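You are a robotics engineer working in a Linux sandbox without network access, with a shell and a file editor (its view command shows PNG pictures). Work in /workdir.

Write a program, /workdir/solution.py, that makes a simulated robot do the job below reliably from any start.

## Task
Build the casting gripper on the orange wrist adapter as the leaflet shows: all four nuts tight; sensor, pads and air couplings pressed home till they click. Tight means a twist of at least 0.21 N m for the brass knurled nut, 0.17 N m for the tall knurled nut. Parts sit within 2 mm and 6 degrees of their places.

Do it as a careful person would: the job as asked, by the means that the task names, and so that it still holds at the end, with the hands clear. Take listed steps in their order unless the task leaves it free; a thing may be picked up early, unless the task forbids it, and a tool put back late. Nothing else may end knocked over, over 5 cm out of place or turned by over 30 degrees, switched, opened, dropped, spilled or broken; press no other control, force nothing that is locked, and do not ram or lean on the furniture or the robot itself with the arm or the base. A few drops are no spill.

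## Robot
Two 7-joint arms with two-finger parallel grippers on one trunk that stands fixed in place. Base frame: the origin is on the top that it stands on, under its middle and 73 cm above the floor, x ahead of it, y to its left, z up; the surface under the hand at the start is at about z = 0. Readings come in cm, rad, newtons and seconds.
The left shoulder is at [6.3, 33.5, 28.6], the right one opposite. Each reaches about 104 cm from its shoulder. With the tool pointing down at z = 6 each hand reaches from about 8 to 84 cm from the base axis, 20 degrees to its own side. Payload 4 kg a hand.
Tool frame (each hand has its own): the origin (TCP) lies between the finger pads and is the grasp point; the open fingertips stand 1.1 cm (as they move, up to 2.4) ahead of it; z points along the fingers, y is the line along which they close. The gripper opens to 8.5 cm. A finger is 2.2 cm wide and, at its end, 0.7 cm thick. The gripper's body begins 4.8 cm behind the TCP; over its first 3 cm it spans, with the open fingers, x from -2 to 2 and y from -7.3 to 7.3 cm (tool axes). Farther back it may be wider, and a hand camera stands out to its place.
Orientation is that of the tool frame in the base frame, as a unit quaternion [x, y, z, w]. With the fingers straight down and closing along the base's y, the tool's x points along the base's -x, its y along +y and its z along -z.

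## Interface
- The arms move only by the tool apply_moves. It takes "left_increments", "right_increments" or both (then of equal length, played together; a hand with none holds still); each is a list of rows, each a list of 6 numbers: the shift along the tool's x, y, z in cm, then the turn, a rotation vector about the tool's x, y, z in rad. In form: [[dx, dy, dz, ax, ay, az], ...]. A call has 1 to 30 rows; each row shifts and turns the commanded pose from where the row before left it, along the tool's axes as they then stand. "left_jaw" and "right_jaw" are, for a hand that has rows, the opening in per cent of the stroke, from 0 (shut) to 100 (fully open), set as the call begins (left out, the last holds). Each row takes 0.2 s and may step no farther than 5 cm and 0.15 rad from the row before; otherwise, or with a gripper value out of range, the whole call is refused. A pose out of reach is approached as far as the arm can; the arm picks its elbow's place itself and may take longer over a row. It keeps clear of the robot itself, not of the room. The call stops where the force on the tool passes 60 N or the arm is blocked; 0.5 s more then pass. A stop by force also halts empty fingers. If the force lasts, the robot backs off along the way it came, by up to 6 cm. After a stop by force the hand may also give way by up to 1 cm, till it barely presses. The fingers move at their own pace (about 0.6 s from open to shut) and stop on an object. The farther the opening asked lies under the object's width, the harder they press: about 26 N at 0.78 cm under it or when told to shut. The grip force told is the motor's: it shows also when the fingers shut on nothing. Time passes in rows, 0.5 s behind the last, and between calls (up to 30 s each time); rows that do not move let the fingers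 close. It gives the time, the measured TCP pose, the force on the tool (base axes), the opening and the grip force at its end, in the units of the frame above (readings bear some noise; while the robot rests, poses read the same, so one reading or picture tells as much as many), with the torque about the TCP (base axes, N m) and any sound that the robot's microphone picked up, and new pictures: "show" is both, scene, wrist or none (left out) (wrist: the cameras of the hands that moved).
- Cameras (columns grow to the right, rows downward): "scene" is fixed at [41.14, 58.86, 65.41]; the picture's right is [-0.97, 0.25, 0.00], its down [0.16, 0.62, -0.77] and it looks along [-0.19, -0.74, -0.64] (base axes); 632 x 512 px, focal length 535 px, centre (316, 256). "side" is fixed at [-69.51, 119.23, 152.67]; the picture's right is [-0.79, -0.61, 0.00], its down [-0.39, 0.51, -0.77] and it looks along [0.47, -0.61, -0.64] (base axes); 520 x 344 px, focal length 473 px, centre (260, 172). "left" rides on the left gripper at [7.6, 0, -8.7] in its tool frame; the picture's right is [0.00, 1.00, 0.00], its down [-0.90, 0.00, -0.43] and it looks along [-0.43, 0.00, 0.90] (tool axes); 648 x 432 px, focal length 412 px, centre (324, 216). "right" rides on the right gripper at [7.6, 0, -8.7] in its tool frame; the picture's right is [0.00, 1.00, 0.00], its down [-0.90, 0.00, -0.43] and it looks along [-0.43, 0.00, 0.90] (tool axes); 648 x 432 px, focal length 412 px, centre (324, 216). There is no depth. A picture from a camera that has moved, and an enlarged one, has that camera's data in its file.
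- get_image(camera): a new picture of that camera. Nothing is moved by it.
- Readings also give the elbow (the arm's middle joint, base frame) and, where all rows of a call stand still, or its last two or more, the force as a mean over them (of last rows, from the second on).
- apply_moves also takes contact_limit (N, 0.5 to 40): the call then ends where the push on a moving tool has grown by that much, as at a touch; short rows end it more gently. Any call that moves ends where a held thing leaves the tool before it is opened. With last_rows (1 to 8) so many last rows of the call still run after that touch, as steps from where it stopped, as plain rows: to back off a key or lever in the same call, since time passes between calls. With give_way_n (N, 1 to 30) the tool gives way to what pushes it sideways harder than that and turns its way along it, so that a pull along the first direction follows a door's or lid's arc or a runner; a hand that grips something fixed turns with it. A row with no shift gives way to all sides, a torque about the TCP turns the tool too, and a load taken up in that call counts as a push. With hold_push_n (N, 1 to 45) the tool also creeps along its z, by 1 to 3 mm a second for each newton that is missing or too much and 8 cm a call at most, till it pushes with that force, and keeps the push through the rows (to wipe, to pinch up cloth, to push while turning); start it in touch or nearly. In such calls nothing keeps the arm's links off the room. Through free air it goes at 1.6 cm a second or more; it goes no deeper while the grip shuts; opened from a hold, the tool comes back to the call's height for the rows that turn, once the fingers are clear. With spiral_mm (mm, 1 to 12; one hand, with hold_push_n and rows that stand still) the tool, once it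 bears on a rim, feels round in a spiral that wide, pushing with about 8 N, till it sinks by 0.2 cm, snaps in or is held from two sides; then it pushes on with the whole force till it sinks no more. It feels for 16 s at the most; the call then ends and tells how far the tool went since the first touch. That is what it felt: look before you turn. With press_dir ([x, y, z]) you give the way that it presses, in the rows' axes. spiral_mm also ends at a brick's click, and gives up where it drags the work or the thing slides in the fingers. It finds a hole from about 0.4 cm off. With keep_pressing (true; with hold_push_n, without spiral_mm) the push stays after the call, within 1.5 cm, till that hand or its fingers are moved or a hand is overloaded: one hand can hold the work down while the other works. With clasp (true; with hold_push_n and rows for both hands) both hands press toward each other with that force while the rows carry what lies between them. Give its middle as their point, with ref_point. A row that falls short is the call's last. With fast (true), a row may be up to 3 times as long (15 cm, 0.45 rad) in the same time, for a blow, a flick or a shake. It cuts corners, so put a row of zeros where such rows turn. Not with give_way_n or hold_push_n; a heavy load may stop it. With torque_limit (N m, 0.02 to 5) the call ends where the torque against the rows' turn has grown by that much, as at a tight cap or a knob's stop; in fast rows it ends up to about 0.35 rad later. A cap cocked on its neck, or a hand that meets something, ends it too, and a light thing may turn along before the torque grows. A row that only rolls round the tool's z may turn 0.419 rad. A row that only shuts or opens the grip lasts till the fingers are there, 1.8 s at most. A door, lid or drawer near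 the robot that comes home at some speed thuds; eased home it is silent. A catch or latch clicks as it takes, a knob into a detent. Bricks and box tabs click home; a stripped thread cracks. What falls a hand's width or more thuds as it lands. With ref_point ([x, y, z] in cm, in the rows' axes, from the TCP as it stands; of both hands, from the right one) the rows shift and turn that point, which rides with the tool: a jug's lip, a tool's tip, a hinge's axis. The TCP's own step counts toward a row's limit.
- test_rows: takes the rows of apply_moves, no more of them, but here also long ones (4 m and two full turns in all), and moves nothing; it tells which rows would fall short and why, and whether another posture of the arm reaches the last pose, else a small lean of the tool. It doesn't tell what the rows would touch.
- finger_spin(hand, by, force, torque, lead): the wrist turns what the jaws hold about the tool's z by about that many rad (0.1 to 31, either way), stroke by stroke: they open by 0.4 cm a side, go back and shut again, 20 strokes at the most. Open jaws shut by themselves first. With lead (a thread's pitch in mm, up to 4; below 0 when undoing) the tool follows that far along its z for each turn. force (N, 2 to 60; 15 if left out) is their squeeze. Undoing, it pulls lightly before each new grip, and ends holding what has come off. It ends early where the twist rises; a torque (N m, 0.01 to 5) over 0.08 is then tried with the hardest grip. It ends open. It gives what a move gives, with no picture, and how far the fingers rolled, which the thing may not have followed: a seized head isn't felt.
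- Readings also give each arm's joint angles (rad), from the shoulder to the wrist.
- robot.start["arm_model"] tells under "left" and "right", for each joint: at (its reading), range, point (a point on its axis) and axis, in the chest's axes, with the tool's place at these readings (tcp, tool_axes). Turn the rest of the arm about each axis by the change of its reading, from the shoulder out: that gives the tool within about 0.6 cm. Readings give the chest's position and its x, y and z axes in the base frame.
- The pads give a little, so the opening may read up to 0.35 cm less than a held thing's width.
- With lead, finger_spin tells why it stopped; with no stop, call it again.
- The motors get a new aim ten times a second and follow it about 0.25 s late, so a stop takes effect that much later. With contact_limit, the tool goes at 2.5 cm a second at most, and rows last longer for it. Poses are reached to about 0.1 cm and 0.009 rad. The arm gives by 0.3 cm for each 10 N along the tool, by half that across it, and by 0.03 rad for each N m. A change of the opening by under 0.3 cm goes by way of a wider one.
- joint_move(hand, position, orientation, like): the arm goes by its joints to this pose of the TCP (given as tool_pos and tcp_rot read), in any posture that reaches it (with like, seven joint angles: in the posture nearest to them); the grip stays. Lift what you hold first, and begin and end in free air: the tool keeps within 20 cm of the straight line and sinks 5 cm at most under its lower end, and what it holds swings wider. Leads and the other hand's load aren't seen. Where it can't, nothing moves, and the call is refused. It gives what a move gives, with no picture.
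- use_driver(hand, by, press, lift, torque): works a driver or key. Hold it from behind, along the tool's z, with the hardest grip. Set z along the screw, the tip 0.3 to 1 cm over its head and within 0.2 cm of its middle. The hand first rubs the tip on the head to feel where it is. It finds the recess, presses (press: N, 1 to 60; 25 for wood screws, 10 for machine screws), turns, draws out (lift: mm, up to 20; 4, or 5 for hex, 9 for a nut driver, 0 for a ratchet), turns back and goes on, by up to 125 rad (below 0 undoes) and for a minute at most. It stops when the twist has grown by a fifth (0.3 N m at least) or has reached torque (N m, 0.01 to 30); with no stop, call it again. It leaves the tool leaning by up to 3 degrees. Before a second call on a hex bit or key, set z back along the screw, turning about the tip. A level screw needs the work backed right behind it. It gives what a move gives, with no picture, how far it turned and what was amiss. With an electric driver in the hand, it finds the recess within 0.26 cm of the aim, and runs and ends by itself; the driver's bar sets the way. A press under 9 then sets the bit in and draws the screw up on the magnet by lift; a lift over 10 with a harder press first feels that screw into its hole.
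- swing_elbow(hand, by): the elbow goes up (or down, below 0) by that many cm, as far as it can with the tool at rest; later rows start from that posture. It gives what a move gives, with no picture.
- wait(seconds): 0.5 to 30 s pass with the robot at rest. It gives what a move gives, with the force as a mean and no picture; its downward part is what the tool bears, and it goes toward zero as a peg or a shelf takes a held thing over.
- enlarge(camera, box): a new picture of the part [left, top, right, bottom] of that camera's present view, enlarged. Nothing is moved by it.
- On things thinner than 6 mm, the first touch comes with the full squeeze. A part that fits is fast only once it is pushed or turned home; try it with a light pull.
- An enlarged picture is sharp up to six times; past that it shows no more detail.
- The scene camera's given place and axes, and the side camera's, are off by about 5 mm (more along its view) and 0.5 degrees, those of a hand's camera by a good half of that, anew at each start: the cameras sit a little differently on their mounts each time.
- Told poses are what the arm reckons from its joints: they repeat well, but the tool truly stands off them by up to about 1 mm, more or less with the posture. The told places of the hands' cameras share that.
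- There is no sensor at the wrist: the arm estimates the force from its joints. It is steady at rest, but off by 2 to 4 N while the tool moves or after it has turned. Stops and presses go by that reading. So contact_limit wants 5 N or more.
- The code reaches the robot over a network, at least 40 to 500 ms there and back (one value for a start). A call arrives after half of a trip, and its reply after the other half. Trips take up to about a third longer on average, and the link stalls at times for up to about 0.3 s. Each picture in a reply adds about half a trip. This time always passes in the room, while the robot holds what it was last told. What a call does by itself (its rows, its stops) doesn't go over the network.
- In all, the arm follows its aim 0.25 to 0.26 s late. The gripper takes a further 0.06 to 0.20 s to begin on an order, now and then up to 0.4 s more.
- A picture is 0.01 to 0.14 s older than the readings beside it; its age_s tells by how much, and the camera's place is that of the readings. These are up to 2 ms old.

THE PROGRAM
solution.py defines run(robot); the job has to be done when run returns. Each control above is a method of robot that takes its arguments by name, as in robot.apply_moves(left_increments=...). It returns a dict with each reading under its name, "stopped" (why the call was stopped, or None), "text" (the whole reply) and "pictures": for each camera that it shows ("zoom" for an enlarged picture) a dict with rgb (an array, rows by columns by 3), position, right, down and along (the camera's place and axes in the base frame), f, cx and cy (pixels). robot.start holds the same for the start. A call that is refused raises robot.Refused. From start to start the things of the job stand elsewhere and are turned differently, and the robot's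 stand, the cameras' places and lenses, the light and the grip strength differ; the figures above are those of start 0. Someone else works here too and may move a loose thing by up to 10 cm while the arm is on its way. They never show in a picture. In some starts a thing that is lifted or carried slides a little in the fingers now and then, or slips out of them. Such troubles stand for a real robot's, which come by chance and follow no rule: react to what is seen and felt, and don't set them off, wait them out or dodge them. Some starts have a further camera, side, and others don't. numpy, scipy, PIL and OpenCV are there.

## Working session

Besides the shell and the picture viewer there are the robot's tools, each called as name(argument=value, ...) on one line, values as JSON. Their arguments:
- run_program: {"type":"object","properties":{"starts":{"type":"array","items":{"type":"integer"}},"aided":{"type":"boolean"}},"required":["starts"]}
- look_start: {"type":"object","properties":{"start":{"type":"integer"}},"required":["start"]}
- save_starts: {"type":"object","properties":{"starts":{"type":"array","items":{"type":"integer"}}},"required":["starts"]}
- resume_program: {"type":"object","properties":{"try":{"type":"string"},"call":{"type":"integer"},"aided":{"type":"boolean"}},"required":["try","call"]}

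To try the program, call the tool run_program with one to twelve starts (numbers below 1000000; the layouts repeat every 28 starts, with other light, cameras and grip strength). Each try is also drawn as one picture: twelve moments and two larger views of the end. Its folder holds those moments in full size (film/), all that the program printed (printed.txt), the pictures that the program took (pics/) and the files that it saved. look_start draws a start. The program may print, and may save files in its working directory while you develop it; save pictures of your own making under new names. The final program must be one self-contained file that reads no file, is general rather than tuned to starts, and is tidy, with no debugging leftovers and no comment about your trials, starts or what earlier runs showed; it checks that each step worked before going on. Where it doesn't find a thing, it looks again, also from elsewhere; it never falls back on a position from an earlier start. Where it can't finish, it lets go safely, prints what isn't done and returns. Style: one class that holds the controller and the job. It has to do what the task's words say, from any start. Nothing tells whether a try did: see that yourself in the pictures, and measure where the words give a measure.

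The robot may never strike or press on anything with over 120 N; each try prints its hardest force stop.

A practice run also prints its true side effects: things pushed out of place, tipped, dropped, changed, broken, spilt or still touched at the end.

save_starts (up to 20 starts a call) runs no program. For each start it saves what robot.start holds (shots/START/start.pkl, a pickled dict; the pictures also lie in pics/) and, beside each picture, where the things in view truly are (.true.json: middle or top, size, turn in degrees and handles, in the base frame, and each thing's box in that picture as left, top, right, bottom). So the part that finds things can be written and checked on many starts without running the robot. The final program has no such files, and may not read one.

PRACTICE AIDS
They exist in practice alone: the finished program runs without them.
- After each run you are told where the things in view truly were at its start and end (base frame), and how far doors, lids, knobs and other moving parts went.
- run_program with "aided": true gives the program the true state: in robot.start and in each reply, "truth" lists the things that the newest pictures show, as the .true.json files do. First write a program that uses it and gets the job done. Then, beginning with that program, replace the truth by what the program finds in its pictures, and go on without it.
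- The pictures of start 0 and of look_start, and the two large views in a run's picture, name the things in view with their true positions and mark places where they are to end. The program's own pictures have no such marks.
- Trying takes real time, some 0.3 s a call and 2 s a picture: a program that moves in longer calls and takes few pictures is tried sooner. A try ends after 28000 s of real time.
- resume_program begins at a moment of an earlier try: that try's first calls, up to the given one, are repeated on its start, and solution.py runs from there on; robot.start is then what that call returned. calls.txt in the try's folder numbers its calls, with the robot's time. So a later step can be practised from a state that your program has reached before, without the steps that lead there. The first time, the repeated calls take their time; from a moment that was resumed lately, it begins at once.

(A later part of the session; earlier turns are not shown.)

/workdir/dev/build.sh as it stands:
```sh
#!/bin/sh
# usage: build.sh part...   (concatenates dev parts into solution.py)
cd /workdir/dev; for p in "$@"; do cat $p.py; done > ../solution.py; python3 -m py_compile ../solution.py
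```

```bash
cd /workdir; ls; ls dev; wc -l dev/p*.py; cat dev/mk.sh
```

```text
__pycache__
dev
pics
runs
shots
solution.py
start0
tools_truth.py
_all.py
base.py
build.sh
c1.py
data.py
devlib.py
e1.py
ed.py
explore.py
fake.py
furn.pkl
id.pkl
id_old.pkl
kin.py
lg.sh
m1.pkl
m1.py
m2.pkl
m2.py
m3.py
m4.py
mk.sh
p0_head.py
p1_shapes.py
p2_parts.py
p3_vision.py
p4_space.py
p5_find.py
p5b_identify.py
p5c_grasp.py
p6_motion.py
p7_survey.py
p8_plan.py
p9_job.py
rl.py
sheet.py
t1.py
t_body.py
t_dry.py
t_id.py
t_plan.py
v_id.py
w1.py
   189 dev/p0_head.py
   154 dev/p1_shapes.py
    79 dev/p2_parts.py
   168 dev/p3_vision.py
   107 dev/p4_space.py
   149 dev/p5_find.py
   156 dev/p5b_identify.py
   121 dev/p5c_grasp.py
   231 dev/p6_motion.py
   136 dev/p7_survey.py
   141 dev/p8_plan.py
   304 dev/p9_job.py
  1935 total
#!/bin/sh
# usage: mk.sh [final | dev [checkpoint [last step]]]
cd /workdir/dev; P="p0_head p1_shapes p2_parts p3_vision p4_space p5_find p5b_identify p5c_grasp p6_motion p7_survey p8_plan p9_job"
if [ "$1" = final ]; then ./build.sh $P; else ./build.sh $P w1
[ -n "$2" ] && sed -i "s|^RESUME = None|RESUME = '/workdir/runs/$2.pkl'|" ../solution.py
[ -n "$3" ] && sed -i "s|^ONLY = None|ONLY = $3|" ../solution.py; fi; wc -l ../solution.py
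```

```bash
cd /workdir/dev; cat p0_head.py p1_shapes.py p2_parts.py
```

```text
"""Builds the casting gripper on the orange wrist adapter, step by step as the leaflet shows.

Lengths are in cm, angles in rad and forces in N. A pose is a 4 x 4 matrix in the base frame.
"""
import functools
import itertools
from types import SimpleNamespace as Record

import cv2
import numpy as np
from scipy.spatial.distance import cdist
from scipy.spatial.transform import Rotation

HANDS = ("left", "right")
OTHER = dict(zip(HANDS, HANDS[::-1]))
EX, EY, EZ = np.eye(3)


# ---------------------------------------------------------------- poses

def unit(v):
    v = np.asarray(v, float)
    return v / np.maximum(np.linalg.norm(v, axis=-1, keepdims=True), 1e-12)


def turn(vector):
    return Rotation.from_rotvec(np.array(vector, float)).as_matrix()


def turn_vector(matrix):
    return Rotation.from_matrix(matrix).as_rotvec()


def angle(a, b):
    return np.arccos(np.clip(np.sum(unit(a) * unit(b), axis=-1), -1, 1))


def heading(a):
    return np.array([np.cos(a), np.sin(a), 0.0])


def pose(place=(0, 0, 0), axes=None):
    result = np.eye(4)
    result[:3, 3] = place
    if axes is not None:
        result[:3, :3] = axes
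    return result


def shifted(frame, by):
    return pose(by) @ frame


def inverse(frame):
    return pose(-frame[:3, 3] @ frame[:3, :3], frame[:3, :3].T)


def carry(frame, points):
    """Points of a frame, in the frame's parent."""
    return np.asarray(points) @ frame[:3, :3].T + frame[:3, 3]


def local(frame, points):
    """Points of the frame's parent, in the frame."""
    return (np.asarray(points) - frame[:3, 3]) @ frame[:3, :3]


def axes_from(z, x):
    """Axes with this z, and with x as near to the given one as can be."""
    z = unit(z)
    y = np.cross(z, x)
    y = unit(y if np.linalg.norm(y) > 1e-6 else np.cross(z, np.roll(z, 1) + [0.1, 0.2, 0.3]))
    return np.column_stack([np.cross(y, z), y, z])


def line(start, end, step=4.8, swing=0.145):
    """Evenly spaced poses that lead straight from one pose to another."""
    shift, vector = end[:3, 3] - start[:3, 3], turn_vector(start[:3, :3].T @ end[:3, :3])
    count = int(max(np.linalg.norm(shift) / step, np.linalg.norm(vector) / swing)) + 1
    return [pose(start[:3, 3] + shift * k / count, start[:3, :3] @ turn(vector * k / count))
            for k in range(1, count + 1)]


def through(poses, **pace):
    """Poses that lead from the first of these through all the others."""
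    return [step for start, end in zip(poses, poses[1:]) for step in line(start, end, **pace)]


def backed(frame, by):
    return frame @ pose((0, 0, -by))


def apart(a, b):
    """The distance between two poses, and the angle between them."""
    return np.linalg.norm(a[:3, 3] - b[:3, 3]), np.linalg.norm(turn_vector(a[:3, :3].T @ b[:3, :3]))


def rows_along(start, path):
    steps = [inverse(a) @ b for a, b in zip([start] + list(path), path)]
    return [[float(v) for v in (*s[:3, 3], *turn_vector(s[:3, :3]))] for s in steps]


# ---------------------------------------------------------------- arms

def read_arm(start, hand):
    """The arm's chain of joints in the base frame, stretched straight up."""
    told = start["arm_model"][hand]
    chest = pose(start["chest position"], np.array(start["chest axes"]).T)
    arm = Record(points=carry(chest, told["point"]), axes=unit(np.array(told["axis"]) @ chest[:3, :3].T),
                 tool=chest @ pose(told["tcp"], np.array(told["tool_axes"]).T), limit=np.array(told["range"]))
    tool, points, axes = forward(arm, -np.array([told["at"]]))
    arm.tool, arm.points, arm.axes = tool[0], points[0], axes[0]
    arm.tool[:3, :3] = turn(turn_vector(arm.tool[:3, :3]))
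    arm.shoulder = np.append(arm.points[0, :2], arm.points[1, 2])
    arm.lengths = np.diff([*arm.points[1::2, 2], arm.tool[2, 3]])
    return arm


def forward(arm, joints):
    """Tool poses, joint places and joint axes for rows of joint angles."""
    count = len(joints)
    links = np.tile(np.eye(4), (count, 7, 1, 1))
    links[..., :3, :3] = turn((joints[..., None] * arm.axes).reshape(-1, 3)).reshape(count, 7, 3, 3)
    links[..., :3, 3] = arm.points - np.einsum("njab,jb->nja", links[..., :3, :3], arm.points)
    for j in range(1, 7):
        links[:, j] = links[:, j - 1] @ links[:, j]
    points = np.einsum("njab,jb->nja", links[..., :3, :3], arm.points) + links[..., :3, 3]
    return links[:, 6] @ arm.tool, points, np.einsum("njab,jb->nja", links[..., :3, :3], arm.axes)


def approach(arm, joints, goals, rounds):
    """Moves the joints toward the goals by least change, as the arm does; also tells what is left."""
    for _ in range(rounds):
        tools, points, axes = forward(arm, joints)
        miss = np.hstack([(goals[:, :3, 3] - tools[:, :3, 3]) / 100,
                          turn_vector(goals[:, :3, :3] @ tools[:, :3, :3].transpose(0, 2, 1))])
        rates = np.concatenate([np.cross(axes, tools[:, None, :3, 3] - points) / 100, axes], axis=2)
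        gain = np.linalg.solve(rates.transpose(0, 2, 1) @ rates + 1e-6 * np.eye(6), miss[..., None])
        joints = joints + np.clip((rates @ gain)[..., 0], -0.5, 0.5)
    return joints, np.linalg.norm(miss, axis=1)


def joint_room(arm, joints):
    """How far the joints stay from their ends; the elbow's angle, which the pose alone decides, needs less room."""
    return (np.minimum(joints - arm.limit[:, 0], arm.limit[:, 1] - joints) * [1, 1, 1, 3, 1, 1, 1]).min(axis=-1)


def postures(arm, goals):
    """Elbow-up joint angles for each goal, and how far they stay from the joints' ends (below 0: no posture)."""
    goals = np.asarray(goals)
    upper, fore, hand = arm.lengths
    wrist = goals[:, :3, 3] - hand * goals[:, :3, 2] - arm.shoulder
    reach = np.linalg.norm(wrist, axis=1)
    bend = np.arccos(np.clip((reach ** 2 - upper ** 2 - fore ** 2) / (2 * upper * fore), -0.95, 0.98))
    joints = np.zeros((len(goals), 7))
    joints[:, 0] = np.arctan2(wrist[:, 1], wrist[:, 0]) * np.sign(arm.axes[0, 2])
    joints[:, 1] = angle(wrist, EZ) - np.arctan2(fore * np.sin(bend), upper + fore * np.cos(bend))
    joints[:, 3] = bend
    left = arm.tool[:3, :3] @ forward(arm, joints)[0][:, :3, :3].transpose(0, 2, 1) @ goals[:, :3, :3] @ arm.tool[:3, :3].T
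    joints[:, 4] = np.arctan2(left[:, 1, 2], left[:, 0, 2]) * np.sign(arm.axes[4, 2])
    joints[:, 5] = np.arccos(np.clip(left[:, 2, 2], -1, 1))
    joints[:, 6] = np.arctan2(left[:, 2, 1], -left[:, 2, 0]) * np.sign(arm.axes[6, 2])
    mirrored = np.abs(joints[:, 4]) > np.where(joints[:, 5] < 0.7, np.pi / 2, 2.2)
    roll = joints[:, 4] - np.pi * np.sign(joints[:, 4]) * mirrored
    roll = np.clip(roll, -3 * joints[:, 5], 3 * joints[:, 5])
    joints[:, 6] = (joints[:, 6] + joints[:, 4] - roll + np.pi) % (2 * np.pi) - np.pi
    joints[:, 4], joints[:, 5] = roll, np.where(mirrored, -joints[:, 5], joints[:, 5])
    joints, miss = approach(arm, joints, goals, 4)
    room = np.minimum(joint_room(arm, joints), joints[:, 3] - 0.35)
    return joints, np.where(miss < 2e-3, room, -1.0)


def follow(arm, joints, path):
    """The joint angles that the arm passes along a path of poses, and the worst that it misses one by."""
    passed, worst = [np.asarray(joints)], 0.0
    for goal in path:
        reached, miss = approach(arm, passed[-1][None], goal[None], 3)
        passed, worst = passed + [reached[0]], max(worst, miss[0])
    return np.array(passed), worst


def sweep(arm, start, end):
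    """The poses that the tool passes while all joints turn evenly, a row apart."""
    shares = np.linspace(0, 1, 25)
    tools = forward(arm, start + shares[:, None] * (end - start))[0]
    turns = np.linalg.norm(turn_vector(tools[1:, :3, :3] @ tools[:-1, :3, :3].transpose(0, 2, 1)), axis=1)
    rows = np.append(0, np.cumsum(np.maximum(np.linalg.norm(np.diff(tools[:, :3, 3], axis=0), axis=1) / 4.6, turns / 0.14)))
    shares = np.interp(np.linspace(0, rows[-1], int(rows[-1]) + 2)[1:], rows, shares)
    return list(forward(arm, start + shares[:, None] * (end - start))[0])


# ---------------------------------------------------------------- shapes

def block(x, y, z, colour):
    return Record(low=np.array([x[0], y[0], z[0]], float), high=np.array([x[1], y[1], z[1]], float),
                  profile=None, colour=colour)


def turned(profile, colour, x=0.0, y=0.0):
    """A round solid about z, from (radius, height) pairs going up; the colour None makes it a hole."""
    profile = np.array(profile, float)
    profile[:, 1] += np.arange(len(profile)) * 1e-6
    radius = profile[:, 0].max()
    return Record(low=np.array([x - radius, y - radius, profile[0, 1]]), profile=profile, colour=colour,
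                  high=np.array([x + radius, y + radius, profile[-1, 1]]), at=np.array([x, y, 0.0]))


def rod(radius, bottom, top, colour, x=0.0, y=0.0, bevel=(0, 0)):
    lower = [(radius - bevel[0], bottom)] * bool(bevel[0]) + [(radius, bottom + bevel[0])]
    upper = [(radius, top - bevel[1])] + [(radius - bevel[1], top)] * bool(bevel[1])
    return turned(lower + upper, colour, x, y)


def face_gaps(solid, points):
    x, y, z = points[..., 0], points[..., 1], points[..., 2]
    height = np.maximum(solid.low[2] - z, z - solid.high[2])
    if solid.profile is not None:
        return height, np.hypot(x - solid.at[0], y - solid.at[1]) - np.interp(z, solid.profile[:, 1], solid.profile[:, 0])
    return height, np.maximum(solid.low[0] - x, x - solid.high[0]), np.maximum(solid.low[1] - y, y - solid.high[1])


def solid_gap(solid, points):
    """About how far points lie outside a solid; below 0 inside."""
    return functools.reduce(np.maximum, face_gaps(solid, points))


def solid_distance(solid, points):
    gaps = np.array(face_gaps(solid, points))
    return np.linalg.norm(np.maximum(gaps, 0), axis=0) + np.minimum(gaps.max(axis=0), 0)


def shape_gap(shape, points):
    gap = np.min([solid_gap(solid, points) for solid in shape.solids], axis=0)
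    for hole in shape.holes:
        gap = np.maximum(gap, -solid_gap(hole, points))
    return gap


def solid_edges(solid, spacing):
    """Points along a solid's edges, with the edges' directions and the length that each point stands for."""
    if solid.profile is not None:
        for radius, z in solid.profile:
            count = max(12, int(2 * np.pi * radius / spacing))
            a = (np.arange(count) + 0.5) * 2 * np.pi / count
            yield (solid.at + np.column_stack([radius * np.cos(a), radius * np.sin(a), np.full(count, z)]),
                   np.column_stack([-np.sin(a), np.cos(a), np.zeros(count)]), 2 * np.pi * radius / count)
        return
    size = solid.high - solid.low
    for axis, a, b in itertools.product(range(3), (0, 1), (0, 1)):
        count = max(2, int(size[axis] / (spacing * max(1, size[axis] / 8))))
        share = np.roll(np.column_stack([(np.arange(count) + 0.5) / count, np.full(count, a), np.full(count, b)]), axis, 1)
        yield solid.low + share * size, np.tile(np.eye(3)[axis], (count, 1)), size[axis] / count


def make_shape(*pieces, spacing=0.22):
    """A thing made of solids and holes, with the edges that can show on it."""
    shape = Record(solids=[p for p in pieces if p.colour], holes=[p for p in pieces if not p.colour], spacing=spacing)
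    shape.low = np.min([s.low for s in shape.solids], axis=0)
    shape.high = np.max([s.high for s in shape.solids], axis=0)
    shape.middle, shape.radius = (shape.low + shape.high) / 2, np.linalg.norm(shape.high - shape.low) / 2
    for solid in shape.solids:
        solid.rim = np.vstack([run[0] for run in solid_edges(solid, min(spacing, 0.5))])
    runs = [run for piece in pieces for run in solid_edges(piece, spacing)]
    points, ways = np.vstack([r[0] for r in runs]), np.vstack([r[1] for r in runs])
    lengths = np.concatenate([np.full(len(r[0]), r[2]) for r in runs])
    side = unit(np.cross(ways, [0.31, 0.17, 0.93]))
    a = np.arange(24)[:, None, None] * np.pi / 12
    around = points + 0.012 * (np.cos(a) * side + np.sin(a) * np.cross(ways, side))
    inside = shape_gap(shape, around) < 0
    colours = np.array([s.colour for s in shape.solids])[np.argmin([solid_gap(s, around) for s in shape.solids], axis=0)]
    mixed = [len(set(c[i])) > 1 for c, i in zip(colours.T, inside.T)]
    filled = inside.sum(axis=0)
    real = (filled > 0) & (filled < 24) & ((np.abs(filled - 12) > 1) | mixed)
    _, first = np.unique(points[real].round(2), axis=0, return_index=True)
    shape.points, shape.ways, shape.lengths = points[real][first], ways[real][first], lengths[real][first]
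    return shape


def thing(shape, frame, kind=None):
    return Record(shape=shape, frame=frame, kind=kind)


def middle_of(item):
    return carry(item.frame, item.shape.middle)


def tilt_of(item):
    return angle(item.frame[:3, 2], EZ)


def outline_edges(shape, eye):
    """The lines where the round faces of a shape turn away from the eye."""
    points, ways, lengths = [np.zeros((0, 3))], [np.zeros((0, 3))], [np.zeros(0)]
    for solid in shape.solids:
        if solid.profile is None:
            continue
        x, y, z = eye - solid.at
        for (r0, z0), (r1, z1) in zip(solid.profile, solid.profile[1:]):
            lean = (r0 + (r1 - r0) / (z1 - z0) * (z - z0)) / max(np.hypot(x, y), 1e-6)
            if z1 - z0 < 0.15 or abs(lean) >= 1:
                continue
            count = int((z1 - z0) / shape.spacing) + 1
            for sign in (-1, 1):
                out = heading(np.arctan2(y, x) + sign * np.arccos(lean))
                start, run = solid.at + r0 * out + z0 * EZ, (r1 - r0) * out + (z1 - z0) * EZ
                points.append(start + np.outer((np.arange(count) + 0.5) / count, run))
                ways.append(np.tile(unit(run), (count, 1)))
                lengths.append(np.full(count, np.linalg.norm(run) / count))
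    points, ways, lengths = np.vstack(points), np.vstack(ways), np.concatenate(lengths)
    keep = np.abs(shape_gap(shape, points)) < 0.01
    return points[keep], ways[keep], lengths[keep]


def hidden(shape, points, eye):
    """Which points the shape hides from the eye, all in the shape's frame."""
    result = np.zeros(len(points), bool)
    rays = unit(eye - points)
    scale = 1 / np.where(np.abs(rays) < 1e-9, 1e-9, rays)
    for solid in shape.solids:
        a, b = (solid.low + 0.008 - points) * scale, (solid.high - 0.008 - points) * scale
        near, far = np.maximum(np.minimum(a, b).max(axis=1), 0.015), np.maximum(a, b).min(axis=1)
        hit = np.flatnonzero((far > near) & ~result)
        if len(hit):
            along = near[hit, None] + (far - near)[hit, None] * np.linspace(0.1, 0.98, 10) ** 2
            probes = points[hit, None] + along[..., None] * rays[hit, None]
            inside = solid_gap(solid, probes) < -0.004
            for hole in shape.holes:
                inside &= solid_gap(hole, probes) > 0.004
            result[hit] = inside.any(axis=1)
    return result


def shown_edges(shape, frame, eye, screens=()):
    """Edge points of a placed shape that the eye sees past the shape itself and past the screens."""
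    own_eye = local(frame, eye)
    points, ways, lengths = (np.concatenate(pair) for pair in
                             zip((shape.points, shape.ways, shape.lengths), outline_edges(shape, own_eye)))
    keep = ~hidden(shape, points, own_eye)
    points, ways, lengths = carry(frame, points[keep]), ways[keep] @ frame[:3, :3].T, lengths[keep]
    for screen in screens:
        keep = ~hidden(screen.shape, local(screen.frame, points), local(screen.frame, eye))
        points, ways, lengths = points[keep], ways[keep], lengths[keep]
    return points, ways, lengths


# ---------------------------------------------------------------- the things of the job

def bore(radius, bottom, top, x=0.0, y=0.0, flare=0.0):
    ends = [(radius + flare, bottom - 0.005), (radius + flare, top + 0.005)]
    return turned([ends[0], *[(radius, bottom + flare), (radius, top - flare)] * bool(flare), ends[1]], None, x, y)


def coupling_shape(colour):
    return make_shape(rod(0.6, 0, 1, "metal", bevel=(0.12, 0)), rod(0.85, 1, 1.8, "metal"), rod(0.9, 1.8, 3, colour),
                      rod(0.7, 3, 3.4, colour), bore(0.42, 2.8, 3.4))


PLATE, BAR, STUD, PORT, FLANGE, JAW = 0.83, 5.2, 11.8, np.array([-5.6, 3.2]), 0.68, 4.2
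ADAPTER = make_shape(
    block((-7.45, 7.45), (-8.45, 8.45), (0, PLATE), "orange"), rod(5.6, PLATE, 3.2, "orange", bevel=(0, 0.3)),
    rod(4.5, 3.2, 3.84, "metal"), block((-3, 3), (-13.8, 13.8), (3.84, BAR), "metal"), bore(1.31, BAR - 0.6, BAR),
    block((-7.98, -3), (-5.47, 5.47), (3.3, BAR), "black"),
    *(piece for side, colour in ((1, "blue"), (-1, "red")) for piece in (
        rod(0.29, BAR, 7.25, "metal", 0, side * STUD), rod(1.32, BAR - 0.5, BAR + 0.004, colour, *PORT * [1, side]),
        bore(0.63, BAR - 1.1, BAR + 0.004, *PORT * [1, side]),
        *(rod(0.57, PLATE, 1.1, "metal", x, side * 7) for x in (-6, 6)))), spacing=0.35)
TABLE = make_shape(block((-100, 200), (-200, 200), (-50, 0), "table"), spacing=4)
WALLS = make_shape(block((37, 90), (-200, 200), (0, 200), "wall"), block((-100, 90), (-99, -59.5), (0, 200), "wall"), spacing=4)
NEIGHBOUR = make_shape(block((-18, 14), (47.5, 75), (0, 6.5), "others"), spacing=4)
CLUTTER = make_shape(block((-100, 200), (-200, 200), (-50, 5.5), "others"), spacing=4)
LEAFLET = make_shape(block((0, 25), (-22.2, 22.2), (0, 29.7), "paper"), spacing=4)
LEAFLET_FACE = make_shape(block((0, 0.02), (-21, 21), (0, 29.7), "paper"), spacing=0.2)
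LEAFLET_ZONE = make_shape(block((0, 25), (-38, 38), (0, 30), "paper"), spacing=4)
LEAFLET_LEAN = turn(0.47 * EY)
BOARD = make_shape(block((-12, 12), (-7.5, 7.5), (0, 1.5), "board"), spacing=0.3)
SHAPES = {
    "ring": make_shape(rod(1.24, 0, 1.24, "brass", bevel=(0.1, 0.1)), bore(0.79, 0, 1.24, flare=0.1)),
    "body": make_shape(
        block((-2, 2), (-13, 13), (0, FLANGE), "blue"), block((-2.2, 2.2), (-8, 8), (FLANGE, 3.4), "blue"),
        rod(1.16, 2.9, 3.404, "yellow"), bore(0.62, 2.4, 3.404),
        *(piece for side in (1, -1) for piece in (
            bore(0.33, 0, FLANGE, 0, side * STUD), block((-1.39, 1.39), sorted((side * 1.83, side * 7.78)), (3.4, JAW), "metal"),
            rod(0.29, JAW, 4.96, "metal", 0, side * 4.6), rod(0.29, JAW, 6.4, "metal", 0, side * 6.4))), spacing=0.3),
    "brass nut": make_shape(rod(0.7, 0, 0.77, "brass"), rod(1.37, 0.77, 2, "brass"), bore(0.37, 0, 2)),
    "sensor": make_shape(rod(0.6, 0, 1, "metal", bevel=(0.1, 0)), rod(0.75, 1, 2.8, "yellow", bevel=(0, 0.15))),
    "finger": make_shape(block((0, 5.8), (-1.2, 1.2), (0, 0.8), "metal"), block((0, 1.8), (-1.2, 1.2), (0.8, 3.5), "metal"),
                         rod(0.4, 3.5, 4.4, "metal", 0.9, bevel=(0, 0.1)), bore(0.34, 0, 0.8, 2.9), bore(0.34, 0, 0.8, 4.7)),
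    "tall nut": make_shape(rod(0.74, 0, 2.6, "black"), rod(1.25, 2.6, 3.8, "black"), bore(0.37, 0, 3.8)),
    "pad": make_shape(rod(1.1, 0, 1, "seam"), turned([(1.1, 1), (1.1, 1.6), (0.7, 2.1)], "white"), bore(0.44, 0, 1)),
    "blue coupling": coupling_shape("blue"),
    "red coupling": coupling_shape("red"),
}

# How a part is held: its width between the fingers, the height of its waist, that of the fingertips while it is fitted,
# and the slant from which it surely rocks back upright.
# How it goes in: how high over its place it meets the rim, how high it bears once it has entered, and what makes it fast.
KINDS = {
    "ring": Record(width=2.48, waist=0.62, tip=0.62, rocks=0.3, rim=0.6, entered=0.0, twist=None, clicks=False),
    "body": Record(width=4.4, waist=2.0, tip=1.2, rocks=0.0, rim=2.05, entered=0.0, twist=None, clicks=False),
    "brass nut": Record(width=2.74, waist=1.38, tip=0.85, rocks=0.13, rim=1.37, entered=0.6, twist=0.21, clicks=False),
    "sensor": Record(width=1.5, waist=1.9, tip=1.3, rocks=0.0, rim=1.0, entered=0.4, twist=None, clicks=True),
    "finger": Record(width=2.4, waist=2.0, tip=0.3, rocks=0.13, rim=2.2, entered=0.0, twist=None, clicks=False),
    "tall nut": Record(width=2.5, waist=3.2, tip=2.8, rocks=0.0, rim=1.4, entered=0.6, twist=0.17, clicks=False),
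    "pad": Record(width=2.2, waist=0.8, tip=0.35, rocks=0.26, rim=0.9, entered=0.4, twist=None, clicks=True),
    "blue coupling": Record(width=1.8, waist=2.2, tip=1.7, rocks=0.0, rim=1.0, entered=0.4, twist=None, clicks=True),
    "red coupling": Record(width=1.8, waist=2.2, tip=1.7, rocks=0.0, rim=1.0, entered=0.4, twist=None, clicks=True),
}
THREAD_PITCH = 0.1
ROLL_STEP = 0.24
ROUNDS = 12


def leaflet_steps():
    """The parts in the leaflet's order, each with its seat on the adapter (host None) or on the part of an earlier step."""
    steps = [("ring", None, pose((0, 0, BAR - 0.6))), ("body", None, pose((0, 0, BAR))),
             *(("brass nut", None, pose((0, side * STUD, BAR + FLANGE))) for side in (1, -1)),
             ("sensor", 1, pose((0, 0, 2.4))),
             *(("finger", 1, pose((0, side * 1.7, JAW), turn(side * np.pi / 2 * EZ))) for side in (1, -1)),
             *(("tall nut", 1, pose((0, side * 6.4, JAW + 0.8))) for side in (1, -1)),
             *(("pad", finger, pose((0.9, 0, 3.5))) for finger in (5, 6)),
             ("blue coupling", None, pose((*PORT, BAR - 1))), ("red coupling", None, pose((*PORT * [1, -1], BAR - 1)))]
    return [Record(number=k, kind=kind, host=host, seat=seat, part=None) for k, (kind, host, seat) in enumerate(steps)]
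```

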